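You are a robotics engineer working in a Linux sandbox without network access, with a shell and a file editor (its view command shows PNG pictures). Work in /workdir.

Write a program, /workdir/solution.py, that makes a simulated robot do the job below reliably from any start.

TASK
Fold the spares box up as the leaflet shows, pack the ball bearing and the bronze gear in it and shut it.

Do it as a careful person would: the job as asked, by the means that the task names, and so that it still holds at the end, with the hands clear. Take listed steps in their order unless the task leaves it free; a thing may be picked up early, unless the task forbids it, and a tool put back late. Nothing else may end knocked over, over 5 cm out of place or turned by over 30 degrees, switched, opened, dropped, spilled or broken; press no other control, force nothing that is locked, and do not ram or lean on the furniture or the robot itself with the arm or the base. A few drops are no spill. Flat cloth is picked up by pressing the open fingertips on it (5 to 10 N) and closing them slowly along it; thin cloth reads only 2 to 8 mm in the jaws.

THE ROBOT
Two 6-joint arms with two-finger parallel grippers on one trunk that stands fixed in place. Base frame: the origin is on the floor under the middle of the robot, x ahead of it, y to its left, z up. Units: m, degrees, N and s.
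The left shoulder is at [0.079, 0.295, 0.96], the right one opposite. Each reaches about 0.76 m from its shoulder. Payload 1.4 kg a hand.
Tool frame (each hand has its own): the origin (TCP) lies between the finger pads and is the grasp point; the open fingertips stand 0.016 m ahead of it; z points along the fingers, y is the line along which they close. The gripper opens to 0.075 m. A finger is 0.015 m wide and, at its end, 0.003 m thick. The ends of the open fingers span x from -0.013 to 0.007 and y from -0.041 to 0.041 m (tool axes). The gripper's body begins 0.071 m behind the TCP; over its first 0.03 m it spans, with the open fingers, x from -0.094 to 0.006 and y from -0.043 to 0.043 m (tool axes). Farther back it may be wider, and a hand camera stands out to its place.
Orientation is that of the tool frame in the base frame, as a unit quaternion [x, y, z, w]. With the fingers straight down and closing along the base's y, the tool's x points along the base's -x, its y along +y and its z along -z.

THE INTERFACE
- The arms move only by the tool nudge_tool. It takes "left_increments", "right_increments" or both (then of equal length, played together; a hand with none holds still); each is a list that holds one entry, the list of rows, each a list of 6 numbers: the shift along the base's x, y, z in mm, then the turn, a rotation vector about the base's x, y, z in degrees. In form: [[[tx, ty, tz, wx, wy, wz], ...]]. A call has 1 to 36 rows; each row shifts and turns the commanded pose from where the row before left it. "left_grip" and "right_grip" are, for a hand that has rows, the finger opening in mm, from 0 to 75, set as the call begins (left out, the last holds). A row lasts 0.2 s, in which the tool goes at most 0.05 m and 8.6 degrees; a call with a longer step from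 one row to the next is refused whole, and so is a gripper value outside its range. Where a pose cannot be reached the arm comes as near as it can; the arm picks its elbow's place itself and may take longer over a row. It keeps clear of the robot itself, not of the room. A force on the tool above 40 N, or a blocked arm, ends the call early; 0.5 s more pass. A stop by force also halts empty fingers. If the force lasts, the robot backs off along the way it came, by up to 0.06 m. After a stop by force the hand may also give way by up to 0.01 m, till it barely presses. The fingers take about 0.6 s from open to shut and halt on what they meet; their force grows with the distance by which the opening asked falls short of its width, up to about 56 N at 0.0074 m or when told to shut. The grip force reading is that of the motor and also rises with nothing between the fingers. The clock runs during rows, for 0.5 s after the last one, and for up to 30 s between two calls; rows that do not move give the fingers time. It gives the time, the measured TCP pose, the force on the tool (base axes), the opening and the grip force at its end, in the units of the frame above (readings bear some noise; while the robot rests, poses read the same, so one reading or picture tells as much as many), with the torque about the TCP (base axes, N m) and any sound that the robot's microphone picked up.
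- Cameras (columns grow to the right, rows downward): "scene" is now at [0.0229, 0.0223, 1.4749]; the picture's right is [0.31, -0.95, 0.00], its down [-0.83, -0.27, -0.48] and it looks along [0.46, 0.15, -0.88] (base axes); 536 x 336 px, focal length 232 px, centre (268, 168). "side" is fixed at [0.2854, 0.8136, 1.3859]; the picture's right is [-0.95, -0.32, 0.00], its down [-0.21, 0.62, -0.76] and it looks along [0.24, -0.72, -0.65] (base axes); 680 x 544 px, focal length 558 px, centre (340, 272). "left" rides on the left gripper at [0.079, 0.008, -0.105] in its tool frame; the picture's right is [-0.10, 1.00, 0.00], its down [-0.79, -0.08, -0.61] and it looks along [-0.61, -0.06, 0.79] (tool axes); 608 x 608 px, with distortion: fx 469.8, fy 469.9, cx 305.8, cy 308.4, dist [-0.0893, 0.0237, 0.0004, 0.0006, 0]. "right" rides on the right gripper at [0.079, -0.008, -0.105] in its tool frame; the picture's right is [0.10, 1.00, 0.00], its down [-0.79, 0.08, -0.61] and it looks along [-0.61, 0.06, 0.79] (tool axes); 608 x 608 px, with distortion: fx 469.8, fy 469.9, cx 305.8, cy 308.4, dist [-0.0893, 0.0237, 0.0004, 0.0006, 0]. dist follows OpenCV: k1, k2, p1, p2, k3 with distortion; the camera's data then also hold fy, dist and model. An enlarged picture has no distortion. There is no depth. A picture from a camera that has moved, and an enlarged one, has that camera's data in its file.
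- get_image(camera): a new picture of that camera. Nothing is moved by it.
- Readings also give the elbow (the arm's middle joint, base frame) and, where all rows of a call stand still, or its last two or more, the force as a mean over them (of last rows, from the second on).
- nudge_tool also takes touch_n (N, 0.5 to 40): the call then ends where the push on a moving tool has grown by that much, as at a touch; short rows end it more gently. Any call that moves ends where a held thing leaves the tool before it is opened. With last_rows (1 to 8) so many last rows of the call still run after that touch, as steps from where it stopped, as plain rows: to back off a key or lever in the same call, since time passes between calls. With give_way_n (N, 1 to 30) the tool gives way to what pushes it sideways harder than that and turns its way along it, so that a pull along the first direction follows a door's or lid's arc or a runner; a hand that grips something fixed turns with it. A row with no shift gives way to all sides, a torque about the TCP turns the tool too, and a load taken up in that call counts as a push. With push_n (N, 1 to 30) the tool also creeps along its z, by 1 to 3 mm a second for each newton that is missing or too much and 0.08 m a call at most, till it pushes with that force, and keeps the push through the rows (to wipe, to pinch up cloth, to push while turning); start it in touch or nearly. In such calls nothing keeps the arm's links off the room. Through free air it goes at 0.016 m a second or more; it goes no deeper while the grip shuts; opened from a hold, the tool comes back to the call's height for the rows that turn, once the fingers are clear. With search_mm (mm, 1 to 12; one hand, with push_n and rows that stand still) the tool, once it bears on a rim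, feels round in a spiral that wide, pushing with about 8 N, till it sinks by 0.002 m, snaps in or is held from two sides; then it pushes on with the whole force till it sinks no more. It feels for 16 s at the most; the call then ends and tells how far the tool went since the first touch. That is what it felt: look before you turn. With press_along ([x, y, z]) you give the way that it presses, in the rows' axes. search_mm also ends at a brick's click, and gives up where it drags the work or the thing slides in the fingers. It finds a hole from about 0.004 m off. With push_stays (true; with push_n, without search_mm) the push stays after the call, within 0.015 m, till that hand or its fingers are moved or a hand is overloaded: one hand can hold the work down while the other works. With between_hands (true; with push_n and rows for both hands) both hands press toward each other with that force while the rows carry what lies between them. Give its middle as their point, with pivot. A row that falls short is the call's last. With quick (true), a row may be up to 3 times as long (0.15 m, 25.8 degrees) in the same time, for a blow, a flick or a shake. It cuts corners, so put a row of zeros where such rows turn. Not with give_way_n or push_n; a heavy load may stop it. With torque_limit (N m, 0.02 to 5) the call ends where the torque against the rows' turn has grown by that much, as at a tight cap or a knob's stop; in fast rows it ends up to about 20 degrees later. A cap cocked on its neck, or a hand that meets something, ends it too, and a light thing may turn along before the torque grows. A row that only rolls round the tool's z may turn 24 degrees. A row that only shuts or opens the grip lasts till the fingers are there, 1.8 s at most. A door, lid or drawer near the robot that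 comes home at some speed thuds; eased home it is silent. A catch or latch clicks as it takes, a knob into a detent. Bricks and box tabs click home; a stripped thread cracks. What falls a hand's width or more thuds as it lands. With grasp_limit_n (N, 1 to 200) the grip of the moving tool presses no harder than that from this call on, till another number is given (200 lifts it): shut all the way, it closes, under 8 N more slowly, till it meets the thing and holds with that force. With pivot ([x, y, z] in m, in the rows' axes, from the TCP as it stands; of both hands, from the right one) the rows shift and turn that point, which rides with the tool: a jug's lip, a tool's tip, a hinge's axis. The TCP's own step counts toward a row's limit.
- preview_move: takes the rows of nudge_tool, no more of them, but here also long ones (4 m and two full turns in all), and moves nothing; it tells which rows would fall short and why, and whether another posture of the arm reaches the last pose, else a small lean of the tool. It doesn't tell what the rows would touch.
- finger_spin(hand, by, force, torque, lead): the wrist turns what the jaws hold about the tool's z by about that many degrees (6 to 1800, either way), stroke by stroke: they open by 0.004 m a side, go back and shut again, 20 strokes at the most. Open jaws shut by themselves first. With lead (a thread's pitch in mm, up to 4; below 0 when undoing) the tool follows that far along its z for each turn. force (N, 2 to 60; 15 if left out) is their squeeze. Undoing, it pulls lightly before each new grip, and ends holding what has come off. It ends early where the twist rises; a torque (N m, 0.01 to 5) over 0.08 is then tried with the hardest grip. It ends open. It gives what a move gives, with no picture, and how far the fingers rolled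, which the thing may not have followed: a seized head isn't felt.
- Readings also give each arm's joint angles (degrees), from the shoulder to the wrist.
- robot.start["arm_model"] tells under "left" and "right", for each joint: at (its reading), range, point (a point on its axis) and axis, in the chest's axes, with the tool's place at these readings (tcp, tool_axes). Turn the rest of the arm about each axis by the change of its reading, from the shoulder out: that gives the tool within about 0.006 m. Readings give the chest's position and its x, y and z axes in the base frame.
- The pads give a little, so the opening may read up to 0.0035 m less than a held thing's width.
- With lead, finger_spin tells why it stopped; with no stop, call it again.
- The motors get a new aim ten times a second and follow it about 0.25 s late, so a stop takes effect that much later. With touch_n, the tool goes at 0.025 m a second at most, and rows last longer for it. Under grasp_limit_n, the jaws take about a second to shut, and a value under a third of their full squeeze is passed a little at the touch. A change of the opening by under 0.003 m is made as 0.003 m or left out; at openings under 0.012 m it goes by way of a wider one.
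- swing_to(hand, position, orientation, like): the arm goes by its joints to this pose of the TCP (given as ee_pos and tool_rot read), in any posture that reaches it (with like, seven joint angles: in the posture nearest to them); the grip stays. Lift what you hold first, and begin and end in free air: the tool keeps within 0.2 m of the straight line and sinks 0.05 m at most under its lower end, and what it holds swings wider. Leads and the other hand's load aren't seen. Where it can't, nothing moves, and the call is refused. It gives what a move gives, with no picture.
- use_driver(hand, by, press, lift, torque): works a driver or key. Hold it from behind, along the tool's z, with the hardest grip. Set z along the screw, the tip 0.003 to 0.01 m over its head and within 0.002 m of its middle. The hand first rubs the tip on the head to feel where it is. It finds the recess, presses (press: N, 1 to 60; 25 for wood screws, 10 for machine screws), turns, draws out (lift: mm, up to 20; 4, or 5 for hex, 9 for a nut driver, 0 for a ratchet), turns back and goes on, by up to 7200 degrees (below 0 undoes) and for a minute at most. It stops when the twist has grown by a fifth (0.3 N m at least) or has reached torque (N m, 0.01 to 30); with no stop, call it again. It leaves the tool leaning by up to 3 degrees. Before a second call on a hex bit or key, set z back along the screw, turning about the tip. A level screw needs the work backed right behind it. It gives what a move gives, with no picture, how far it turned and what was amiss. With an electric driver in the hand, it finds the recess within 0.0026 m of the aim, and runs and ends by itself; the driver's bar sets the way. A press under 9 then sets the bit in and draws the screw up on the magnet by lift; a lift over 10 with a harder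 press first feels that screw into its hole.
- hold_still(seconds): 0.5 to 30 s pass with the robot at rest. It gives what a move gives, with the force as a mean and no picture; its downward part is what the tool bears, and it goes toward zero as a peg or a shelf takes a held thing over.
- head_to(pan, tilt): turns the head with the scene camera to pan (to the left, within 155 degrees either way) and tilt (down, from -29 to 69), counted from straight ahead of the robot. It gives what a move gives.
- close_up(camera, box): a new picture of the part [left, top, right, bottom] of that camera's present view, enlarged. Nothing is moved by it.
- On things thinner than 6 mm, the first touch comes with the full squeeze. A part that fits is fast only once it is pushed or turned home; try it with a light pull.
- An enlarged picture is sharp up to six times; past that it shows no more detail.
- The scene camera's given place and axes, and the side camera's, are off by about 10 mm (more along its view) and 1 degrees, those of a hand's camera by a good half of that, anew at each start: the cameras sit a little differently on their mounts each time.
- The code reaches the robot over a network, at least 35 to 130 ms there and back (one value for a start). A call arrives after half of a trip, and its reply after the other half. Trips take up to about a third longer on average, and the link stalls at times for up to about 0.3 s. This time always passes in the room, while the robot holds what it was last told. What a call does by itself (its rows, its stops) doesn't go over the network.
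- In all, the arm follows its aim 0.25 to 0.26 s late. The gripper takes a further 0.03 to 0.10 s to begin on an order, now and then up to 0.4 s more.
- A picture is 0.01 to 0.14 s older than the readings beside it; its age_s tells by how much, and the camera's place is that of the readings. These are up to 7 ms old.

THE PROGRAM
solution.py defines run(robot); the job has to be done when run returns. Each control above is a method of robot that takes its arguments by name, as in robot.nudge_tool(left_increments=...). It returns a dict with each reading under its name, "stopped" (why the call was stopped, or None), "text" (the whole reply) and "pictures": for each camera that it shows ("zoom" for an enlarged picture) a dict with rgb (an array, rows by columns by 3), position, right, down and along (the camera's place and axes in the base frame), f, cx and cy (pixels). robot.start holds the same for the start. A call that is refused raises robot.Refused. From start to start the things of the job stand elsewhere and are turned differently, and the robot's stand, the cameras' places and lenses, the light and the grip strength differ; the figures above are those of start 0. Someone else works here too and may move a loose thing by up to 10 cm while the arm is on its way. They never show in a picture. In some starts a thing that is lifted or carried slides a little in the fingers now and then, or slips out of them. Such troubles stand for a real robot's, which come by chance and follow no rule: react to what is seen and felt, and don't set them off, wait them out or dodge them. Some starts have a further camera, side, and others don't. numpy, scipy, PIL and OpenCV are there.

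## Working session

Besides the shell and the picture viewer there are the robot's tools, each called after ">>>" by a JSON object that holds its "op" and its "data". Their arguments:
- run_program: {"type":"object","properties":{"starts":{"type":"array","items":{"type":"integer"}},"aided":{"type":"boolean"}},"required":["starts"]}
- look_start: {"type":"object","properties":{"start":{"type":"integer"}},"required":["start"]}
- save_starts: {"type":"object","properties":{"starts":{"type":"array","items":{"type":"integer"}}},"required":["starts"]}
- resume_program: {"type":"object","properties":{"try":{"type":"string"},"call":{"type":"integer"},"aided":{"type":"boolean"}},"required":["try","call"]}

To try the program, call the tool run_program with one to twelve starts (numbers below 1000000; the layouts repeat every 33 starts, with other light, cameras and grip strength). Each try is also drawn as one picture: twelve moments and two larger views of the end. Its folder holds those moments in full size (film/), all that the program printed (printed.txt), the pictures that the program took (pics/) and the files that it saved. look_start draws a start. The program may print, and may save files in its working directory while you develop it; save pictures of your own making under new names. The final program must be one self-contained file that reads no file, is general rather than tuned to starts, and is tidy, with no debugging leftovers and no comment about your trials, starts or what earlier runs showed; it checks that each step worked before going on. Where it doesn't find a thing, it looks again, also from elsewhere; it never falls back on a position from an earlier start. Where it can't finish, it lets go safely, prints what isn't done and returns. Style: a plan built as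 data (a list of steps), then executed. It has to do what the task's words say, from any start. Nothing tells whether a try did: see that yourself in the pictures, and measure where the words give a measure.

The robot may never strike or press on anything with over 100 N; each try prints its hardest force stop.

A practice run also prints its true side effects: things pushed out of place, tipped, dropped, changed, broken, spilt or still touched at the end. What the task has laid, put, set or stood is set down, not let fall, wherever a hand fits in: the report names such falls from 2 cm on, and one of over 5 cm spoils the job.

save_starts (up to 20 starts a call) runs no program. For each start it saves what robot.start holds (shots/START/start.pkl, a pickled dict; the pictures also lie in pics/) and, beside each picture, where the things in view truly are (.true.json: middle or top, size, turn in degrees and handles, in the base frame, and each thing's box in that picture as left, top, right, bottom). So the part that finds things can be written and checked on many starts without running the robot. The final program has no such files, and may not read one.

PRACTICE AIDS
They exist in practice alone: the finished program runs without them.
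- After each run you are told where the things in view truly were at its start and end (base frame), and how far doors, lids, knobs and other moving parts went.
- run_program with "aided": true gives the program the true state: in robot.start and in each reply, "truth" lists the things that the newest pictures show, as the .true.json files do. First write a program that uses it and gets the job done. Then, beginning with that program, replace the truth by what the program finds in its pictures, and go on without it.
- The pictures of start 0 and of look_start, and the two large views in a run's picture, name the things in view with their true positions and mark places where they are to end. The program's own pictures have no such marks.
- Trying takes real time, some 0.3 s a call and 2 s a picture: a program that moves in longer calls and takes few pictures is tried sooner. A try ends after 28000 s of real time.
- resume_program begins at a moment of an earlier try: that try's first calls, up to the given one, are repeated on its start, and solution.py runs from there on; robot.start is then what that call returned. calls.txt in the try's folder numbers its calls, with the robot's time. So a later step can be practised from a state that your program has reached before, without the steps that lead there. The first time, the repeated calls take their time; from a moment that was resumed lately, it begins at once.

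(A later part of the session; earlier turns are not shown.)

```bash
cd /workdir; for s in 0 19 3 6; do echo "--- $s"; grep -A1 "pinch IW" runs/089_start$s/log.txt | grep -v "^--" | sed -e 's/RS.*FW/FW/' -e 's/RS.*IW/IW/' | cut -c1-150; done; awk '/> roll/{f=1} f' runs/089_start19/log.txt | cut -c1-130 | head -22;  awk '/> roll/{f=1} f' runs/089_start3/log.txt | cut -c1-130 | head -22
```

```text
--- 0
 320  728 w 786   > pinch IW 0.78 L hd  23 lean 17 az -93 38
 338  762 w 830    box (398 33 205) d(5.9 22.1 0.3) IW 6/12 ag 0.63 1.3s
 338  762 w 830   > pinch IW 0.78 L hd  23 lean 19 az -90 38
 359  800 w 879    box (399 31 205) d(6.1 21.9 0.0) IW 14/20 ag 0.63 1.3s
--- 19
 349  774 w 825   > pinch IW 1.02 R hd  27 lean 24 az 134 52
 367  814 w 878    box (398 37 24) d(5.4 -10.7 0.1) IW 8/12 ag 0.60 1.3s
 367  814 w 878   > pinch IW 1.02 R hd  27 lean 25 az 134 52
   ## STOPPED stopped in row 4 (right hand): the held thing left the tool; the commanded pose is now the measured one
--- 3
 565 1330 w1561   > pinch IW 1.06 R hd  28 lean 24 az 135 52
 585 1368 w1595    box (409 34 385) d(11.3 6.8 1.4) IW 8/14 ag 0.60 1.2s
 721 1735 w2171   > pinch IW 0.50 R hd -23 lean 15 az  97 28
   ## STOPPED stopped in row 1 (right hand): the held thing left the tool; the commanded pose is now the measured one
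--- 6
 391  835 w 904   > pinch IW 0.78 R hd -22 lean 17 az  93 38
 410  870 w 950    box (396 -28 336) d(-1.7 -4.3 0.1) IW 4/12! ag 0.64 1.4s
 410  870 w 950   > pinch IW 0.78 R hd -22 lean 18 az  92 38
   ## STOPPED stopped in row 3 (right hand): the held thing left the tool; the commanded pose is now the measured one
 430  904 w 995   > pinch IW 0.78 R hd -22 lean 17 az  94 38
 456  948 w1051    box (397 -25 336) d(-1.9 -4.1 0.0) IW 29/36 ag 0.64 1.4s
 517 1239 w1474   > roll  0.91 R hd  23 lean 16 az -88 | hd  59 lean 12 az 120
     f0523 s R p[  11.9 -176.5   12.3] e[0.1 0.3 0.2] r[-0. -0. -0.] F[-0.  2. -3.] g0.0 s42 FW 1 TOP -1 IW 28 BW 0 LID -0 LW 0
     f0525 s R p[  12.4 -176.     6.8] e[ 0.6  0.8 -0.2] r[-0. -0. -0.] F[ 0.  0. -0.] g0.0 s43 FW 1 TOP -1 IW 28 BW 0 LID -0 LW 0
     f0528 f R p[  12.5 -147.2   37.8] e[0.4 8.7 1.1] r[ 1. -0.  0.] F[-0.  1.  5.] g0.0 s43 FW 12 TOP 7 IW 43 BW 0 LID -0 LW 0
     f0530 f R p[  11.1 -140.6   48.4] e[-0.7  3.1 -1. ] r[1. 0. 0.] F[-1.  2. -1.] g0.0 s43 FW 15 TOP 8 IW 47 BW 0 LID -0 LW 0
     f0532 f R p[  11.5 -129.1   58.3] e[ 0.2 -4.5 -3.1] r[-1.  0.  0.] F[-1.  2. -0.] g0.0 s43 FW 24 TOP 9 IW 50 BW 0 LID -0 LW 0
     f0534 f R p[  12.4 -116.3   70.5] e[ 0.3 -3.4  3. ] r[-0. -0.  0.] F[-0.  1.  1.] g19.8 s0 FW 45 TOP 10 IW 50 BW 0 LID -0 LW 
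     f0536 f R p[  12.2 -101.    72.1] e[-0.8 -0.5  2.9] r[-0.  0. -0.] F[-0.  2. -2.] g41.7 s0 FW 64 TOP 10 IW 54 BW 0 LID -0 LW 
     f0538 f R p[ 12.3 -72.4  67.2] e[-1.3  6.2  1.3] r[0. 0. 0.] F[ 1.  2. -4.] g41.8 s0 FW 87 TOP 10 IW 52 BW 0 LID -0 LW 0
     f0540 f R p[ 11.8 -64.3  56. ] e[1.8 6.2 2. ] r[ 1. -0. -0.] F[ 0.  2. -6.] g41.8 s0 FW 91 TOP 13 IW 66 BW 0 LID -0 LW 0
     f0542 f R p[ 11.4 -67.3  38.7] e[ 1.4  1.2 -5.3] r[ 0. -0. -0.] F[-0.  1. -9.] g41.9 s0 FW 91 TOP 13 IW 100 BW 0 LID -0 LW 0
     f0544 f R p[  6.7 -64.2  21.1] e[ -3.3   1.3 -12.9] r[-1.  1.  0.] F[-0.  1. -8.] g41.9 s1 FW 72 TOP 8 IW 111 BW 0 LID -0 LW 
     f0546 f R p[  7.  -64.8  19.4] e[-3.  -2.3 -4.6] r[-0.  1.  0.] F[ 0. -1. -5.] g39.0 s6 FW 73 TOP 4 IW 117 BW 0 LID -0 LW 0
     f0548 f R p[  7.1 -64.2  18.2] e[-2.9 -1.7  2.2] r[1. 1. 0.] F[ 0. -1. -5.] g38.0 s33 FW 76 TOP -0 IW 122 BW 0 LID -0 LW 0
     f0550 f R p[  7.4 -64.2  17.3] e[-2.6 -0.7  5.3] r[0. 1. 0.] F[ 0. -0. -6.] g37.7 s55 FW 79 TOP -0 IW 124 BW 0 LID -0 LW 0
     f0552 f R p[  7.2 -63.9  16.9] e[-2.8  2.6  4.9] r[1. 1. 0.] F[ 0. -1. -6.] g37.6 s54 FW 80 TOP -0 IW 125 BW 0 LID -0 LW 0
     f0554 f R p[  7.5 -64.9  16.4] e[-2.5  5.6  4.4] r[ 1.  1. -0.] F[ 1. -2. -7.] g37.6 s54 FW 80 TOP -0 IW 125 BW 0 LID -0 LW 0
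     f0556 f R p[  7.2 -65.3  16.6] e[-2.8  7.2  4.6] r[1. 1. 0.] F[  2.  -2. -10.] g37.6 s54 FW 80 TOP -0 IW 125 BW 0 LID -0 LW 0
     f0558 g R p[  7.2 -65.3  16.6] e[-2.8  7.2  4.6] r[1. 1. 0.] F[  2.  -2. -10.] g37.6 s54 FW 80 TOP -0 IW 125 BW 0 LID -0 LW 0
     f0560 g R p[  7.2 -65.3  16.5] e[-2.8  7.2  4.5] r[1. 1. 0.] F[  2.  -2. -10.] g37.5 s54 FW 80 TOP -0 IW 125 BW 0 LID -0 LW 0
   ## STOPPED stopped in row 15 (right hand): the held thing left the tool; the commanded pose is now the measured one
 564 1298 w1584    TROUBLE a move was stopped: stopped in row 15 (right hand): the held thing left the tool; the commanded pose is
 740 1770 w2219   > roll  1.07 R hd -24 lean 15 az-114 | hd-136 lean 24 az  60
     f0748 s R p[  10.7 -178.2    8.6] e[1.2 0.8 0.6] r[-0.  0. -0.] F[ 2. -5.  9.] g0.0 s39 FW 0 TOP -0 IW 16 BW 0 LID -0 LW 0
     f0755 s R p[   9.9 -178.5    2.9] e[ 0.4  0.5 -0.1] r[-0. -0.  0.] F[ 0. -3.  7.] g0.0 s39 FW 0 TOP -0 IW 16 BW 0 LID -0 LW 0
     f0758 f R p[   8.1 -160.5   29. ] e[-1.2  1.1 -1. ] r[0. 0. 0.] F[ 1. -0.  5.] g0.0 s39 FW 9 TOP 7 IW 26 BW 0 LID -0 LW 0
     f0760 f R p[   7.9 -148.3   44.9] e[-1.   2.4  0.4] r[ 1.  0. -0.] F[ 1. -1.  5.] g0.0 s39 FW 16 TOP 11 IW 34 BW 0 LID -0 LW 
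     f0762 f R p[   7.5 -135.8   57.3] e[-0.7 -3.2 -1.4] r[-0. -0. -0.] F[-0.  0.  2.] g0.0 s39 FW 26 TOP 13 IW 37 BW 0 LID -0 LW 
     f0764 f R p[   7.  -116.6   69.2] e[-0.8  1.6  2.5] r[-0.  0.  0.] F[ 0.  2. -1.] g19.8 s0 FW 45 TOP 16 IW 45 BW 0 LID -0 LW 
     f0766 f R p[   8.4 -105.6   69.8] e[-1.2 -0.1 -0.2] r[0. 0. 0.] F[ 0.  1. -1.] g41.6 s0 FW 72 TOP 10 IW 33 BW 0 LID -0 LW 0
     f0768 f R p[  9.9 -82.2  67.5] e[-0.1  0.6 -0.9] r[ 0.  0. -0.] F[ 0.  1. -2.] g41.6 s0 FW 91 TOP 11 IW 32 BW 0 LID -0 LW 0
     f0770 f R p[  9.9 -71.5  54.5] e[-0.1 -1.   0.5] r[-0.  0.  0.] F[ 1.  4. -6.] g41.6 s0 FW 91 TOP 32 IW 45 BW 0 LID -0 LW 0
     f0772 f R p[ 10.8 -66.6  41.8] e[ 0.8  1.9 -2.2] r[ 0. -0.  0.] F[-0.  3. -9.] g41.9 s0 FW 91 TOP 56 IW 45 BW 0 LID -0 LW 0
     f0774 f R p[ 12.1 -61.6  31.9] e[ 2.1  3.9 -2.1] r[ 0. -1. -0.] F[-0.  1. -8.] g41.9 s1 FW 90 TOP 69 IW 46 BW 0 LID -0 LW 0
   ## STOPPED stopped in row 5 (right hand): the held thing left the tool; the commanded pose is now the measured one
     f0777 f R p[ 12.9 -61.   22.5] e[0. 0. 0.] r F[ 0. -1.  2.] g38.3 s1 FW 87 TOP 80 IW 52 BW 0 LID -0 LW 0
     f0779 f R p[ 11.6 -63.6  12.9] e[ 1.6 -1.1 -3.1] r[-0. -1. -0.] F[ 0. -2. -1.] g32.0 s2 FW 88 TOP 92 IW 54 BW 0 LID -0 LW 0
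     f0781 f R p[ 11.6 -64.9  11.4] e[ 1.6 -1.4 -0.6] r[-0. -0.  0.] F[-0. -1. -0.] g28.7 s2 FW 88 TOP 95 IW 58 BW 0 LID -0 LW 0
     f0783 f R p[ 11.4 -67.1  11. ] e[ 1.4 -0.6 -1. ] r[-0. -0.  0.] F[-0. -0. -3.] g22.8 s12 FW 89 TOP 96 IW 63 BW 0 LID -0 LW 0
   ## STOPPED stopped in row 3 (right hand): the held thing left the tool; the commanded pose is now the measured one
     f0786 f R p[  9.9 -74.7   7.9] e[0. 0. 0.] r F[ 0. -0.  1.] g17.2 s0 FW 90 TOP 70 IW 108 BW 0 LID -0 LW 0
     f0788 f R p[ 10.5 -73.8   7.8] e[ 0.5 -1.3 -4.2] r[-1. -0.  0.] F[-0.  1.  2.] g8.6 s55 FW 90 TOP 71 IW 109 BW 0 LID -0 LW 0
     f0790 g R p[ 10.5 -73.9   7.7] e[ 0.5 -1.4 -4.3] r[-0. -0.  0.] F[-0.  1.  2.] g8.6 s55 FW 90 TOP 71 IW 109 BW 0 LID -0 LW 0
     f0792 g R p[  8.9 -74.6   6.8] e[-1.1 -2.1 -5.2] r[-0. -0.  0.] F[0. 0. 3.] g29.7 s0 FW 90 TOP 70 IW 108 BW 0 LID -0 LW 0
```

```bash
cd /workdir; grep -v "^     f0" runs/089_start3/log.txt | cut -c1-175 | head -120
```

```text
wall 14:17:29
   0    0 w   0 == find the box and the parts
   4    5 w   6    box (458 116 354) d(6.9 7.2 1.3) ag 0.00 head True
   7   11 w  10    things ring [ 659. -137.    0.] d[15. 11.  0.] gear [ 454. -250.    0.] d[16.  8.  0.]
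   8   12 w  11 == sight the blank with both hands
  32   57 w  52    box (458 116 354) d(6.8 6.6 1.3) ag 0.61 0.2s
  32   57 w  52    sightings [(3, True), (3, True)] front 312
  32   57 w  52 == put the ball bearing aside
  32   57 w  52   > act  0.74 R hd -15 lean 40 az 165 
  32   57 w  52   > take ball bearing 0.74 R hd -15 lean 40 az 165 
  65  112 w 106    things ring [ 356. -408.    0.] d[19.  4.  0.] gear [ 454. -250.    0.] d[16.  8.  0.]
  66  112 w 107    box (458 116 354) d(6.9 6.7 1.3) ag 0.61 0.2s
  66  112 w 107 == put the bronze gear aside
  66  112 w 108   > act  1.33 R hd  15 lean  0 az-180 
  66  112 w 108   > take bronze gear 1.33 R hd  15 lean  0 az-180 
  89  153 w 142    things ring [ 356. -408.    0.] d[19.  4.  0.] gear [ 445. -410.    0.] d[19.  7.  0.]
  90  153 w 143    box (458 116 354) d(6.9 6.7 1.3) ag 0.61 0.2s
  90  153 w 143 == sight the blank in the middle
  90  153 w 168    place 0.78 (445 -70 -6) 25s
  90  153 w 168   > slide  1.18 L hd  54 lean  0 az-180 
  98  201 w 207    box (443 -26 351) d(10.3 7.2 1.2) ag 0.59 0.2s
  98  201 w 207   > slide  1.28 R hd 126 lean  0 az-180 
 106  224 w 231    box (447 -67 351) d(11.1 7.1 1.3) ag 0.60 0.2s
 107  224 w 233    box (449 -66 351) d(13.1 8.3 1.3) ag 0.60 head True
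 169  330 w 335    box (449 -66 351) d(13.1 8.3 1.3) ag 0.63 0.2s
 169  330 w 335    sightings [(10, True), (10, True)] front 312
 169  330 w 335 == fold the near side
 169  330 w 335   > pinch LS 0.78 R hd  79 lean 17 az -37 38
 190  366 w 369    box (451 -66 351) d(14.0 8.4 1.4) LS 8/12 ag 0.62 0.4s
 190  366 w 369   > pinch LS 0.78 R hd  79 lean 17 az -37 38
 209  401 w 402    box (454 -66 351) d(14.2 8.1 1.5) LS 18/22 ag 0.62 0.4s
 209  401 w 404   > fold LS 25 0.96 L hd  46 lean 24 az 150 | hd -15 lean 12 az -90
 238  486 w 505    box (456 -66 351) d(14.0 7.9 1.4) LS 84/87 LBE -11/-13 LFE -13/-13 ag 0.63 0.9s
 238  486 w 506   > fold LS 25 0.95 L hd-136 lean 24 az 120 | hd -75 lean  0 az-180
 257  561 w 608    box (456 -66 351) d(13.7 8.2 1.2) LS 60/94! LBE -11/-37! LFE -10/-37! ag 0.59 0.8s
 257  561 w 608   > pinch LS 0.78 R hd  79 lean 17 az -37 38
 276  597 w 641    box (453 -66 351) d(13.7 8.2 1.3) LS 61/94! LBE -11/-37! LFE -10/-37! ag 0.60 0.7s
 276  597 w 642   > fold LS 25 0.94 L hd-150 lean 24 az 120 | hd -75 lean  0 az-180
 307  690 w 731    box (454 -66 351) d(13.3 8.4 1.2) LS 61/94! LBE -12/-37! LFE -10/-37! ag 0.59 0.8s
 307  690 w 731   > pinch LS 0.78 R hd  78 lean 17 az -37 38
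 323  721 w 760    box (449 -66 350) d(13.3 8.2 1.3) LS 61/94! LBE -12/-37! LFE -16/-37! ag 0.59 0.7s
 323  721 w 761   > fold LS 25 0.99 L hd  46 lean 24 az 150 | hd  14 lean 12 az-120
 352  806 w 872    box (449 -66 350) d(13.6 8.1 1.2) LS 61/94! LBE -12/-37! LFE -16/-37! ag 0.59 0.8s
 352  806 w 872   > pinch LS 0.78 R hd  78 lean 17 az -38 38
 369  839 w 910    box (446 -66 350) d(13.9 8.1 1.3) LS 60/94! LBE -12/-37! LFE -16/-37! ag 0.58 0.7s
 369  839 w 911   > fold LS 25 1.02 L hd -92 lean 24 az 120 | hd -75 lean 12 az -60
 397  921 w1024    box (446 -66 350) d(14.0 7.8 1.4) LS 60/94! LBE -12/-37! LFE -17/-37! ag 0.58 0.8s
 397  921 w1027    place 0.78 (415 70 -10) 3s
 397  921 w1027   > pinch LS 0.64 R hd  78 lean 15 az -42 33
 412  955 w1066    box (443 -66 349) d(13.8 8.2 1.2) LS 60/94! LBE -15/-37! LFE -18/-37! ag 0.58 0.6s
 412  955 w1067   > fold LS 25 0.87 L hd -72 lean 36 az  90 | hd  14 lean 12 az-120
 441 1035 w1163    box (443 -66 350) d(13.8 8.0 1.3) LS 92/94 LBE -35/-37 LFE -38/-37 ag 0.63 0.8s
 441 1035 w1163 == fold the far side
 441 1035 w1164    place 1.17 (400 35 25) 0s
 441 1035 w1164   > slide  1.28 R hd 103 lean  2 az  13 
 451 1058 w1192    box (409 35 385) d(11.4 7.0 1.5) LS 90/91 LBE -35/-37 LFE -38/-37 ag 0.53 0.4s
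 451 1058 w1192   > pinch RS 1.17 L hd -68 lean 24 az-175 52
 472 1096 w1234    box (410 35 385) d(11.3 7.0 1.4) LS 90/91 LBE -35/-37 LFE -37/-37 ag 0.57 0.7s
 472 1096 w1234   > pinch RS 1.01 L hd -68 lean 24 az-175 52
 492 1134 w1283    box (410 35 385) d(11.1 6.9 1.5) RS 10/8? LS 90/91 LBE -35/-37 LFE -37/-37 ag 0.57 0.8s
 492 1134 w1283   > pinch RS 1.01 L hd -68 lean 24 az-175 52
 512 1172 w1334    box (410 35 385) d(11.4 7.1 1.5) RS 32/28? LS 90/91 LBE -35/-37 LFE -37/-37 ag 0.58 0.7s
 512 1172 w1334   > fold RS 25 1.02 L hd  58 lean 24 az 120 | hd -29 lean 12 az -60
 537 1251 w1451    box (409 35 385) d(11.0 6.9 1.4) RS 82/82 LS 90/91 LBE -35/-37 RFE -2/-1? LFE -37/-37 ag 0.60 1.3s
 537 1251 w1451   > fold RS 25 1.07 L hd  44 lean 12 az  90 | hd -29 lean 12 az -60
 565 1330 w1561    box (409 35 385) d(11.1 7.3 1.4) RS 88/86 LS 90/91 RBE -12/-12 LBE -35/-37 RFE -12/-12? LFE -37/-36 ag 0.60 1.2s
 565 1330 w1561 == bend the inner wall
 565 1330 w1561   > pinch IW 1.06 R hd  28 lean 24 az 135 52
 585 1368 w1595    box (409 34 385) d(11.3 6.8 1.4) RS 87/86 LS 90/91? RBE -12/-12 LBE -35/-37 RFE -12/-12? LFE -37/-36 TOP 3/-0 IW 8/14 ag 0.60 1.2s
 585 1368 w1595 == turn in the left front ear
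 585 1368 w1595   > fold_ear  1.08 R hd -58 lean 24 az-120 | hd  -0 lean  0 az-180
 607 1430 w1682    box (408 34 385) d(10.5 6.9 1.5) RS 87/86 LS 80/81? RBE -13/-12 LBE -35/-37 RFE -12/-12? LFE 94/93 FW 2/0 TOP 3/-0 IW 8/14 ag 0.58 1.5s
 607 1430 w1682 == turn in the right front ear
 607 1430 w1683   > fold_ear  0.83 R hd  90 lean 48 az -90 | hd  15 lean  0 az-180
 628 1491 w1781    box (408 34 385) d(10.6 7.3 1.5) RS 76/76 LS 80/81 RBE -13/-12 LBE -35/-37 RFE 90/90? LFE 94/93 FW 2/0? TOP 3/-0 IW 8/14 ag 0.57 1.6s
 628 1491 w1781 == turn in the left back ear
 628 1491 w1784    place 1.03 (385 -35 -25) 3s
 628 1491 w1784   > slide  1.28 L hd -98 lean 10 az 172 
 640 1521 w1827    box (384 -32 335) d(12.2 6.6 1.0) RS 76/76 LS 80/82 RBE -13/-12? LBE -36/-37 RFE 92/90 LFE 94/93 TOP 3/-0 IW 8/14 ag 0.58 0.9s
 640 1521 w1827   > fold_ear  0.97 L hd  58 lean 24 az 120 | hd  -0 lean  0 az-180
 662 1582 w1933    box (384 -32 335) d(11.7 6.8 1.0) RS 75/76 LS 75/76 RBE -13/-12? LBE 97/96 RFE 92/90 LFE 94/93 TOP 3/-0 IW 8/14 ag 0.58 1.9s
 662 1582 w1933 == turn in the right back ear
 662 1582 w1934   > fold_ear  0.66 L hd -90 lean 48 az  90 | hd -30 lean  0 az-180
 687 1648 w2047    box (384 -32 335) d(12.3 6.8 1.1) RS 77/78 LS 74/76 RBE 95/95? LBE 97/96 RFE 91/90 LFE 93/93 TOP 3/0 IW 8/14 ag 0.58 1.9s
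 687 1648 w2047 == roll the front wall over the ears
 687 1648 w2047 == set the right side upright
 687 1648 w2048   > fold RS 97 1 0.98 R hd  14 lean 24 az -90 | hd-120 lean  0 az-180
 705 1694 w2113    box (384 -32 335) d(12.2 6.8 1.0) RS 87/87 LS 74/76 RBE 95/95? LBE 97/96 RFE 91/90 LFE 93/93 TOP 3/0 IW 8/14 ag 0.58 2.1s
 705 1694 w2113 == set the left side upright
 705 1694 w2114   > fold LS 97 1 1.02 L hd -92 lean 24 az 120 | hd  59 lean 12 az -60
 721 1735 w2169    box (384 -32 335) d(12.3 6.8 1.1) RS 87/87 LS 91/92 RBE 95/95? LBE 97/96 RFE 91/90 LFE 93/93 TOP 3/0 IW 8/14 ag 0.61 1.7s
 721 1735 w2169 == bend the inner wall
 721 1735 w2171    place 0.50 (385 -35 -25) 3s
 721 1735 w2171   > pinch IW 0.50 R hd -23 lean 15 az  97 28
   ## STOPPED stopped in row 1 (right hand): the held thing left the tool; the commanded pose is now the measured one
 740 1770 w2218    box (385 -28 336) d(11.9 6.5 1.1) RS 87/87 LS 91/92 RBE 95/95? LBE 97/96 RFE 92/90 LFE 93/93 IW 11/16 ag 0.61 1.7s
 740 1770 w2219   > roll  1.07 R hd -24 lean 15 az-114 | hd-136 lean 24 az  60
   ## STOPPED stopped in row 5 (right hand): the held thing left the tool; the commanded pose is now the measured one
   ## STOPPED stopped in row 3 (right hand): the held thing left the tool; the commanded pose is now the measured one
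 800 1849 w2358    box (386 -28 336) d(12.6 6.8 1.3) RS 88/87 LS 90/92 RBE 95/94? LBE 97/95 RFE 90/88 LFE 91/90 FW 53/52 TOP 70/52! IW 49/63! ag 0.60 2.2s
 800 1849 w2358   > roll  1.01 R hd -23 lean 13 az -87 | hd -15 lean 12 az  60
   ## STOPPED stopped in row 3 (right hand): the held thing left the tool; the commanded pose is now the measured one
 840 1898 w2443    TROUBLE a move was stopped: stopped in row 3 (right hand): the held thing left the tool; the commanded pose is now the measured one [('roll', 1592)]
 850 1914 w2468    box (387 -27 336) d(12.5 6.9 1.2) RS 88/87 LS 90/92 RBE 95/94? LBE 97/95 RFE 90/90 LFE 91/93 FW 52/52 TOP 53/31! IW 49/69! ag 0.62 2.1s
 850 1914 w2468   > roll  0.71 R hd -23 lean 13 az -88 | hd  44 lean 12 az  90
   ## STOPPED stopped in row 10 (right hand): the held thing left the tool; the commanded pose is now the measured one
 892 1967 w2573    TROUBLE a move was stopped: stopped in row 10 (right hand): the held thing left the tool; the commanded pose is now the measured one [('roll', 1593), ('park
 906 1991 w2606    box (365 -174 343) d(17.0 8.5 0.2) RS 88/87 LS 90/92 RBE 95/93 LBE 99/94 RFE 88/90 LFE 88/90 FW 26/33 TOP 36/16! IW 68/82! BW 0/2 LID 0/6? ag 0.51 4.3s
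 906 1991 w2608    place 1.02 (400 -35 25) 1s
 906 1991 w2608   > slide  1.28 R hd 101 lean  0 az-169 
 920 2020 w2650    box (404 -38 384) d(13.3 9.2 0.7) RS 88/87? LS 88/90 RBE 95/93 LBE 97/94? RFE 87/90 LFE 88/90 FW 26/33 TOP 36/16! IW 68/82! BW 0/2 LID 0/7 ag 0.53 2.3s
 920 2020 w2650   > roll  1.02 R hd  23 lean 16 az -88 | hd  16 lean 24 az 120
 967 2078 w2762    box (405 -38 384) d(14.0 9.5 0.6) RS 89/85? LS 86/90 RBE 95/93 LBE 97/94? RFE 88/90 LFE 92/93 FW 24/29 TOP 7/10 IW 84/75! BW 0/2 LID 0/7 ag 0.52 2.1s
 967 2078 w2762   > roll  1.02 R hd  23 lean 16 az -88 | hd  16 lean 24 az 120
     f1001 f R p[-11.4 -61.4  11. ] e[-1.4  5.1 -1. ] r[ 1.  0. -0.] F[-0. -2. -0.] g23.8 s0 FW 22 TOP 30 IW 114 BW 2 LID 7 RW 1
     f1003 f R p[-11.2 -68.4  10.8] e[-1.2  2.1 -1.2] r[-0.  0.  0.] F[ 0. -2.  2.] g16.8 s0 FW 21 TOP 23 IW 102 BW 2 LID 7 RW 1
     f1005 f R p[-10.8 -75.2  11. ] e[-0.8 -2.7 -1. ] r[-1.  0.  0.] F[ 0. -1.  0.] g0.0 s43 FW 29 TOP 16 IW 82 BW 2 LID 7 RW 1
     f1007 g R p[-10.8 -75.3  11. ] e[-0.8 -2.8 -1. ] r[-1.  0.  0.] F[ 0. -1.  0.] g0.0 s42 FW 29 TOP 16 IW 82 BW 2 LID 7 RW 1
     f1009 g R p[-10.9 -74.8  11. ] e[-0.9 -2.3 -1. ] r[-0.  0.  0.] F[ 0. -1.  0.] g30.0 s0 FW 20 TOP 11 IW 79 BW 2 LID 7 RW 1
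1015 2139 w2881    box (405 -38 384) d(13.9 9.8 0.6) RS 89/85? LS 86/90 RBE 96/93 LBE 97/94? RFE 87/90 LFE 92/93 FW 24/29 TOP 7/10 IW 84/76! BW 0/2 LID 0/7 ag 0.51 2.2s
```

```bash
cd /workdir; for r in 088_start2 088_start6 089_start0 089_start19 089_start6; do echo "--- $r"; grep -v "^     f0" runs/$r/log.txt | grep -v "##" | grep -A1 "> fold [LR]S 25" | grep -v "^--" | cut -c1-150; done; grep -v "^     f0" runs/089_start6/log.txt | cut -c1-175 | sed -n 1,200p | grep -n -B3 -A3 TROUBLE | head -50
```

```text
--- 088_start2
--- 088_start6
--- 089_start0
 197  359 w 350   > fold RS 25 0.87 R hd 141 lean 36 az -90 | hd -30 lean  0 az-180
 224  444 w 444    box (420 47 202) d(6.4 22.1 0.1) RS 84/86 RBE -8/-10 RFE -11/-10 ag 0.60 0.9s
 224  444 w 445   > fold RS 25 0.95 R hd -44 lean 24 az-120 | hd  15 lean  0 az-180
 247  519 w 551    box (421 48 203) d(6.4 21.9 0.2) RS 86/88 RBE -12/-13 RFE -14/-13 ag 0.60 0.9s
 276  579 w 624   > fold LS 25 1.02 L hd  28 lean 24 az  90 | hd -45 lean  0 az-180
 298  654 w 691    box (398 34 205) d(6.0 21.8 0.2) RS 84/86 LS 82/82 RBE -12/-13 RFE -14/-13 ag 0.62 1.2s
 298  654 w 692   > fold LS 25 0.91 L hd  42 lean 24 az  90 | hd -45 lean  0 az-180
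 320  728 w 786    box (398 33 205) d(6.2 21.7 0.3) RS 84/86 LS 87/87 RBE -12/-13 LBE -14/-12? RFE -14/-13 LFE -13/-13 ag 0.62 1.2s
--- 089_start19
 225  409 w 392   > fold LS 25 0.91 L hd -76 lean 24 az 120 | hd  28 lean 24 az -90
 249  486 w 484    box (425 41 5) d(5.8 -11.1 0.1) LS 84/85 LBE -6/-8 LFE -8/-8 ag 0.63 0.9s
 249  486 w 485   > fold LS 25 0.91 L hd  44 lean 12 az  90 | hd  42 lean 24 az -90
 271  562 w 585    box (426 42 5) d(5.5 -11.3 0.0) LS 88/89 LBE -19/-22 LFE -22/-22 ag 0.62 0.7s
 299  618 w 643   > fold RS 25 1.07 L hd  29 lean 12 az  90 | hd -45 lean 12 az-150
 325  698 w 723    box (400 35 24) d(5.5 -10.7 0.1) RS 84/83 LS 86/87? LBE -20/-21 LFE -21/-21 ag 0.60 1.3s
 325  698 w 724   > fold RS 25 0.96 L hd  42 lean 24 az  90 | hd -30 lean  0 az-180
 349  774 w 825    box (399 34 24) d(5.7 -11.1 -0.0) RS 89/87 LS 86/87? RBE -14/-13 LBE -20/-21 RFE -13/-13? LFE -21/-21 ag 0.60 1.2s
--- 089_start6
 192  332 w 323   > fold LS 25 0.87 L hd-108 lean 36 az  90 | hd  14 lean 12 az-120
 197  349 w 339    TROUBLE a move was stopped: stopped in row 6 (left hand): the force on the tool passed its limit at 40 N (the readings are from aft
 226  401 w 393   > fold LS 25 0.87 L hd -72 lean 36 az  90 | hd  15 lean 12 az -90
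 254  480 w 488    box (393 -34 342) d(-1.3 -4.2 0.2) LS 83/86? LBE -9/-11 LFE -12/-11 ag 0.61 0.9s
 254  480 w 490   > fold LS 25 0.97 L hd-106 lean 24 az 150 | hd -60 lean  0 az-180
 276  553 w 592    box (394 -35 342) d(-2.1 -4.4 0.1) LS 92/94? LBE -37/-39 LFE -41/-39 ag 0.62 0.8s
 343  682 w 709   > fold RS 25 1.02 R hd -58 lean 24 az -90 | hd-105 lean 12 az 150
 370  764 w 805    box (395 -32 335) d(-1.5 -4.4 0.2) RS 84/83 LS 89/92? RBE -8/-6? LBE -37/-39 RFE -6/-6 LFE -40/-39 ag 0.63 1.1s
 370  764 w 805   > fold RS 25 1.00 R hd -28 lean 24 az -90 | hd  45 lean  0 az-180
 391  835 w 904    box (394 -31 335) d(-1.7 -4.4 0.1) RS 88/87 LS 89/92? RBE -14/-13? LBE -37/-39 RFE -13/-13 LFE -40/-39 ag 0.64 1.1s
29- 192  332 w 322    box (390 -34 342) d(-2.5 -4.0 0.1) LS 14/17? ag 0.61 0.4s
30- 192  332 w 323   > fold LS 25 0.87 L hd-108 lean 36 az  90 | hd  14 lean 12 az-120
31-   ## STOPPED stopped in row 6 (left hand): the force on the tool passed its limit at 40 N (the readings are from after the stop); the commanded pose is now the measured one
32: 197  349 w 339    TROUBLE a move was stopped: stopped in row 6 (left hand): the force on the tool passed its limit at 40 N (the readings are from after the stop); the command
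33- 207  367 w 358    box (390 -34 342) d(-2.6 -4.1 0.0) LS 14/17? LBE 2/0 ag 0.60 0.7s
34- 207  367 w 358   > pinch LS 0.89 R hd  70 lean 20 az -42 44
35- 226  401 w 392    box (391 -34 342) d(-2.2 -4.1 0.0) LS 25/29? LBE 2/0 LFE 2/0 ag 0.61 0.6s
```

```bash
cd /workdir; cat dev/f_plan.py; cat dev/e_see.py | sed -n 1,140p
```

```text
# ---------------------------------------------------------------- choosing how to hold the hands

# A finger by height over its tip: where its sloping edge lies along the tool's x, and how thick it is.
FIN_HEIGHT, FIN_EDGE, FIN_THICK = np.array([(0, -5.5, 2.5), (16, -20, 6), (26, -30, 8), (36, -40, 12), (56, -62, 21), (71, -95, 27)]).T
FIN_FRONT = 6.5
PARKED = {"left": (vec(290, 330, 190), down(0, (-20, 0, 0))), "right": (vec(290, -330, 190), down(0, (-20, 0, 0)))}
AWAY = {"left": (vec(240, 430, 190), down(25, (-20, 0, 0))), "right": (vec(260, -340, 270), down(0, (-35, 0, 0)))}
HOLDS = np.array([down(heading, lean * vec(cosd(way), sind(way), 0)) for heading in range(0, 360, 15)
                  for lean in (0, 12, 24, 36, 48) for way in range(0, 360, 30) if lean or not way])

FINGER_SKIN = np.array([(x, way * np.interp(h, FIN_HEIGHT, FIN_THICK), -h) for h in range(0, 56, 3) for way in (-1, 1)
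                        for x in np.linspace(FIN_FRONT, np.interp(h, FIN_HEIGHT, FIN_EDGE), 4 + h // 3)], np.float32)


def finger_points(gap=0, step=2):
    """Points along the fingers' edges, from the middle of the fingertips in the tool's axes."""
    h = np.r_[0:30:step, 30:71:5]
    edge, thick = np.interp(h, FIN_HEIGHT, FIN_EDGE), np.interp(h, FIN_HEIGHT, FIN_THICK)
    return np.concatenate([vecs(x, way * (gap / 2 + thick), -h) for x in (FIN_FRONT, edge) for way in (-1, 1)])


def lowest(R, gap=0):
    """The hand's lowest point, from the middle of the fingertips."""
    points = finger_points(gap) @ inverse(R)
    weight = np.exp(points[..., 2].min(-1, keepdims=True) - points[..., 2]) ** 3
    return (points * weight[..., None]).sum(-2) / weight.sum(-1)[..., None]


def hand_distances(p, R, gap, points):
    """For each pose, how near the fingers and the gripper's body come to these points."""
    X = inverse(R).astype(np.float32) @ points.T.astype(np.float32) - turned(inverse(R), p).astype(np.float32)[..., None]
    x, y, h = X[:, 0], np.abs(X[:, 1]), -X[:, 2]
    body = np.maximum(np.maximum(np.abs(x + 45) - 53, y - 44), np.abs(h - 98) - 27)
    y -= gap / 2
    near = (x < FIN_FRONT + 12) & (y > -12) & (y < 20 + h / 3) & (h > -12) & (h < 83)
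    x, y, h, fingers = x[near], y[near], h[near], np.full_like(body, 12)
    fingers[near] = np.max([x - FIN_FRONT, 0.74 * (np.interp(h, FIN_HEIGHT, FIN_EDGE) - x),
                            y - np.interp(h, FIN_HEIGHT, FIN_THICK), -y, -h, h - 71], 0)
    return fingers.min(1), body.min(1)


def rating(marks):
    return marks.min(0) + 0.1 * marks.mean(0) - 0.1


class Ways:
    """Possible paths of one hand, rated: 1 is ample room everywhere, below 0 won't do.

    A path begins and ends in free air. p, R and load run over the paths and their waypoints; gaps and boxes give
    the opening and the box's state at each waypoint; the fingers may touch the panels named in touched."""

    def __init__(self, arm, scene, p, R, load, gaps, boxes, touched, merit=1, keep=150):
        count, length = p.shape[:2]
        R, load = np.broadcast_to(R, (count, length, 3, 3)), np.broadcast_to(load, (count, length, 6))
        gaps, merit = np.broadcast_to(gaps, length), np.broadcast_to(merit, count)
        on_table = np.where((load[..., 2] < -5) & (p[..., 2] < 12), p[..., 0], np.inf).min(1)
        merit = np.minimum(merit, (on_table - scene.table.front - 4) / 10)
        index = np.flatnonzero(merit > 0)
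        index = index[arm.margin(arm.solve(p[index, length // 2], R[index, length // 2], 1)) > 0]
        q = arm.solve(p[index], R[index], 2)
        forced = q + arm.yielding(q, load[index])
        marks = [merit[index], (np.minimum(arm.margin(q), arm.margin(forced)).min(1) - 4) / 14,
                 (MOST_LAG - arm.lag(q, forced - q).max(1)) / 15]
        marks = np.minimum(marks + [np.full(len(q), 1.3)], 1.3)
        park = arm.solve(*PARKED[arm.side])
        postures = np.concatenate([park + np.c_[[0.4, 0.6, 0.8]] * (q[:, :1] - park), q,
                                   park + np.c_[[0.8, 0.6, 0.4]] * (q[:, -1:] - park)], 1)
        stages = [(k + 3, gaps[i], scene.obstacles(boxes[i], touched if 0 < k < length - 1 else ()))
                  for k in sorted(range(-3, length + 3), key=lambda k: abs(k - length / 2)) for i in [np.clip(k, 0, length - 1)]]
        order, best = np.argsort(-rating(marks)), np.zeros(0, int)
        for first in range(0, min(len(order), 1200), 200):
            batch = order[first:first + 200]
            bar = np.clip(rating(marks[:, best[-1]]), -0.3, 0.9) if len(best) == keep else -0.3
            for k, gap, obstacles in stages:
                batch = batch[rating(marks[:, batch]) > bar]
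                if len(batch):
                    marks[-1, batch] = np.minimum(marks[-1, batch], self.clearance(arm, scene, postures[batch, k], gap, obstacles))
            best = np.r_[best, batch]
            best = best[np.argsort(-rating(marks[:, best]))[:keep]]
            if len(best) == keep and rating(marks[:, best[-1]]) > 0.9:
                break
        self.side, self.index, self.score, self.marks = arm.side, index[best], rating(marks[:, best]), marks.T[best]
        self.p, self.R, self.load = p[self.index], R[self.index], load[self.index]
        self.balls = arm.balls(*arm.chain(np.concatenate([q[best], forced[best, 1:-1], postures[best][:, [1, 2, -3, -2]]], 1)), gaps.max())

    @staticmethod
    def clearance(arm, scene, q, gap, obstacles):
        p, R, axes, points = arm.true_chain(q)
        balls = arm.balls(p, R, axes, points)
        fingers = finger_points(gap)
        marks = [((balls[..., 2] - RADII).min(1) - 6) / 12, (scene.table.room(balls) - RADII).min(1) / 20,
                 (p[:, 2] + (R[:, 2] @ fingers[fingers[:, 2] < -20].T).min(1) - 4) / 6]
        for points, finger_room in zip(obstacles, (2.5, -20)):
            if len(points):
                fingers, body = hand_distances(p, R, gap, points)
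                rest = cKDTree(points).query(balls[:, 10:], distance_upper_bound=80)[0] - RADII[10:]
                marks += [(fingers - finger_room) / 6, (body - 4) / 10, (rest.min(1) - 8) / 15]
        return np.min(marks, 0)

    def path(self, i):
        return list(zip(self.p[i], self.R[i], self.load[i]))


def best_pair(holder, worker):
    """The best paths of a hand that holds still and one that works: their rating and their numbers."""
    best, length = (-9, 0, 0), holder.p.shape[1]
    still = holder.balls[:, [length - 2, 2 * length - 3]]
    rooms = cKDTree(still.reshape(-1, 3)).query(worker.balls, distance_upper_bound=175)[0] - WIDE_RADII
    owner, _, kind = np.nonzero(rooms < 105)
    balls = worker.balls[rooms < 105].astype(np.float32)
    for n, i in enumerate(np.argsort(np.arange(len(holder.score)) % 7, kind="stable")):
        if best[0] > 0.9 or n > 60:
            break
        if holder.score[i] <= best[0]:
            continue
        rest = worker.score[owner] > best[0]
        own, others = still[i].reshape(-1, 3).astype(np.float32), balls[rest]
        squares = dot(own, own)[:, None] + np.einsum("ij,ij->i", others, others) - 2 * own @ others.T
        room = (np.sqrt(np.abs(squares)) - np.tile(WIDE_RADII, 2).astype(np.float32)[:, None]).min(0) - WIDE_RADII[kind[rest]]
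        score = np.minimum(worker.score, holder.score[i])
        np.minimum.at(score, owner[rest][room < 35], (room[room < 35] - 8) / 20)
        if score.max() > best[0]:
            best = score.max(), i, score.argmax()
    return best


# ---------------------------------------------------------------- finding things in pictures

class Overhead:
    """Part of a picture, laid on a level plane at the height z. Columns run along x and rows along y."""

    def __init__(self, view, low, high, step=1.0, z=0.0):
        self.eye, self.low, self.step, self.z = view.p, vec(*low[:2]), step, z
        self.places = vecs(*np.meshgrid(*(np.arange(a, b, step) for a, b in zip(self.low, high))), z)
        self.rgb = view.sample(view.project(self.places))
        self.tint = blueness(self.rgb)

    def pixels(self, P):
        sight = P - self.eye
        return (self.eye[:2] + sight[..., :2] * (self.z - self.eye[2]) / sight[..., 2:] - self.low) / self.step

    def cardness(self, tints):
        """1 on the card's blue faces, -1 on its cut edges and on the table, about 0 on what is grey."""
        wood, card = tints
        return np.nan_to_num(np.clip(2.2 * (self.tint - wood) / (card - wood) - 1.1, -1, 1)).astype(np.float32)


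def cut_edges():
    """Short pieces of the card's cut edges: their panels' numbers, their corners and the ways they face."""
    pieces = []
    for number, (name, (_, _, _, outline)) in enumerate(PANELS.items()):
        creases = [(vec(*crease), vec(*out)) for other, (parent, crease, out, _) in PANELS.items() if parent and name in (other, parent)]
        corners = np.array(outline, float)
        sense = np.sign(cv2.contourArea(corners.astype(np.float32), True))
        for a, b in zip(corners, np.roll(corners, -1, 0)):
            if all(abs((a - crease) @ out) + abs((b - crease) @ out) > 1 for crease, out in creases):
                ends = np.linspace(a, b, 2 + int(norm(b - a) / 8))
                pieces += [(number, [(*p, 0), (*q, 0), (*q, CARD), (*p, CARD)], sense * cross(unit(vec(*b - a, 0)), EZ))
                           for p, q in zip(ends, ends[1:])]
    return [np.array(part) for part in zip(*pieces)]


def bounds(outline):
    """Eight lines (a, b, c) round an outline: inside it, a x + b y + c is below 0 for all of them."""
    return np.resize(ConvexHull(outline).equations, (8, 3))


CUT_EDGES = cut_edges()
BOUNDS = np.array([bounds(panel[3]) for panel in PANELS.values()])
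FACES = [np.array([[(x, y, z) for x, y in panel[3]] for z in (0, CARD)]) for panel in PANELS.values()]


def corners_of(box):
    return np.concatenate([faces.reshape(-1, 3) @ R.T + t for faces, (R, t) in zip(FACES, box.frames.values())])


def moved(box, other):
    """How far the box's outline lies from where it does at another place."""
    return norm(corners_of(Box(other.centre, other.yaw, box.angles)) - corners_of(box)).max()


def sketch(box, top, fine=2):
    """How much of each pixel of an overhead picture the box's faces would cover."""
    R, t = [np.array(part) for part in zip(*box.frames.values())]
    numbers, quads, facing = CUT_EDGES
    quads = quads @ inverse(R[numbers]) + t[numbers, None]
    quads = quads[dot(turned(R[numbers], facing), top.eye - quads[:, 0]) > 0]
    points, eye = (quads.mean(1) - t[:, None]) @ R - CARD / 2 * EZ, (top.eye - t[:, None]) @ R - CARD / 2 * EZ
    share = points[..., 2:] / (points[..., 2:] - eye[..., 2:] + 1e-9)
    crossing = points + share * (eye - points) + EZ
    hidden = ((crossing @ inverse(BOUNDS)).max(-1) < 0) & (share[..., 0] > 0.002) & (share[..., 0] < 1)

    def dots(P):
        return np.round(((top.pixels(P) + 0.5) * fine - 0.5) * 16).astype(np.int32)

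    height, width = top.tint.shape
    picture = np.zeros((height * fine, width * fine), np.uint8)
    ends = np.cumsum([len(face) for faces in FACES for face in faces])
    for face in np.split(dots(corners_of(box)), ends[:-1]):
        cv2.fillPoly(picture, [face], 255, shift=4)
    for quad in dots(quads[~hidden.any(0)]):
        cv2.fillConvexPoly(picture, quad, 0, shift=4)
    return cv2.resize(picture, (width, height), interpolation=cv2.INTER_AREA).astype(np.float32) / 255


def least_angle(box, name):
    """A panel cannot be bent back into the table."""
    parent = PANELS[name][0]
    return 0 if parent == "base" else max(least_angle(box, parent) - box.angles[parent], -60 if "ear" in name else -25)


class Likeness:
    """Fits a box to an overhead picture. Creases of which it shows nothing stay as they are expected to be, and none
    is taken to be folded much farther than it was to be at the most."""

    def __init__(self, top, tints, expected, things=(), most=None):
        self.top, self.seen, self.expected = top, top.cardness(tints), expected
        self.most = {name: angle + 28 for name, angle in (most or expected.angles).items()}
        for place in things:
            cv2.circle(self.seen, top.pixels(place + 9 * EZ).astype(int).tolist(), int(33 / top.step), 0, -1)

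    def score(self, box):
        angles, expected, most = [vec(*part.values()) for part in (box.angles, self.expected.angles, self.most)]
        doubt = np.minimum(3 * np.abs(angles - expected), 50 + 0.3 * np.abs(angles - expected)) + 100 * np.maximum(angles - most, 0)
        return np.vdot(sketch(box, self.top), self.seen) * self.top.step ** 2 - doubt.sum()

    def placed(self, box, yaws):
        """The box at the place and turn at which it matches best."""
        middle, found = self.top.places.mean((0, 1)), []
        for yaw in yaws:
            trial = Box(middle - rot_z(yaw) @ vec(0, 60, 0), yaw, box.angles)
            cover = sketch(trial, self.top)
            _, score, _, spot = cv2.minMaxLoc(cv2.filter2D(self.seen, -1, cover, borderType=cv2.BORDER_CONSTANT))
            shift = (vec(*spot) - np.array(cover.shape[::-1]) // 2) * self.top.step
            found.append((score, Box(trial.centre[:2] + shift, yaw, box.angles)))
        return max(found, key=lambda pair: pair[0])[1]

    def scanned(self, box, names):
        """The box with these creases, one after the other, at the angles that match best."""
        for name in names:
            angles = [box.angles[name], self.expected.angles[name], *np.arange(least_angle(box, name), self.most[name], 4)]
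            box = max((box.folded({name: angle}) for angle in angles), key=self.score)
        return box

    def refined(self, box, free, sizes):
        """The box after all small changes of its place and of the free creases that improve the match."""
        arm = rot_z(-box.yaw) @ (corners_of(box).mean(0) - box.centre)

        def made(x):
            trial = Box(x[:2] - (rot_z(x[2]) @ arm)[:2], x[2], box.angles | dict(zip(free, x[3:])))
            return trial.folded({name: max(trial.angles[name], least_angle(trial, name)) for name in free})

        moves = np.diag([1, 1, 0.4] + [0.7 if name in ("back wall", "lid") else 2 for name in free])
        moves = np.array([*moves] + [2 * np.eye(len(moves))[3 + free.index(PANELS[name][0])] - 2.5 * np.eye(len(moves))[k]
                                     for k, name in enumerate(free, 3) if PANELS[name][0] in free and "ear" not in name])
        x = np.r_[(box.centre + rot_z(box.yaw) @ arm)[:2], box.yaw, [box.angles[name] for name in free]]
        best, before = self.score(box), x
        for size in sizes:
            drift, before = x - before, x
            for move in [drift, *moves * size]:
                for step in (move, -move):
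                    while (score := self.score(made(x + step))) > best + 1:
                        best, x = score, x + step
        return made(x)

    def agreement(self, box):
```

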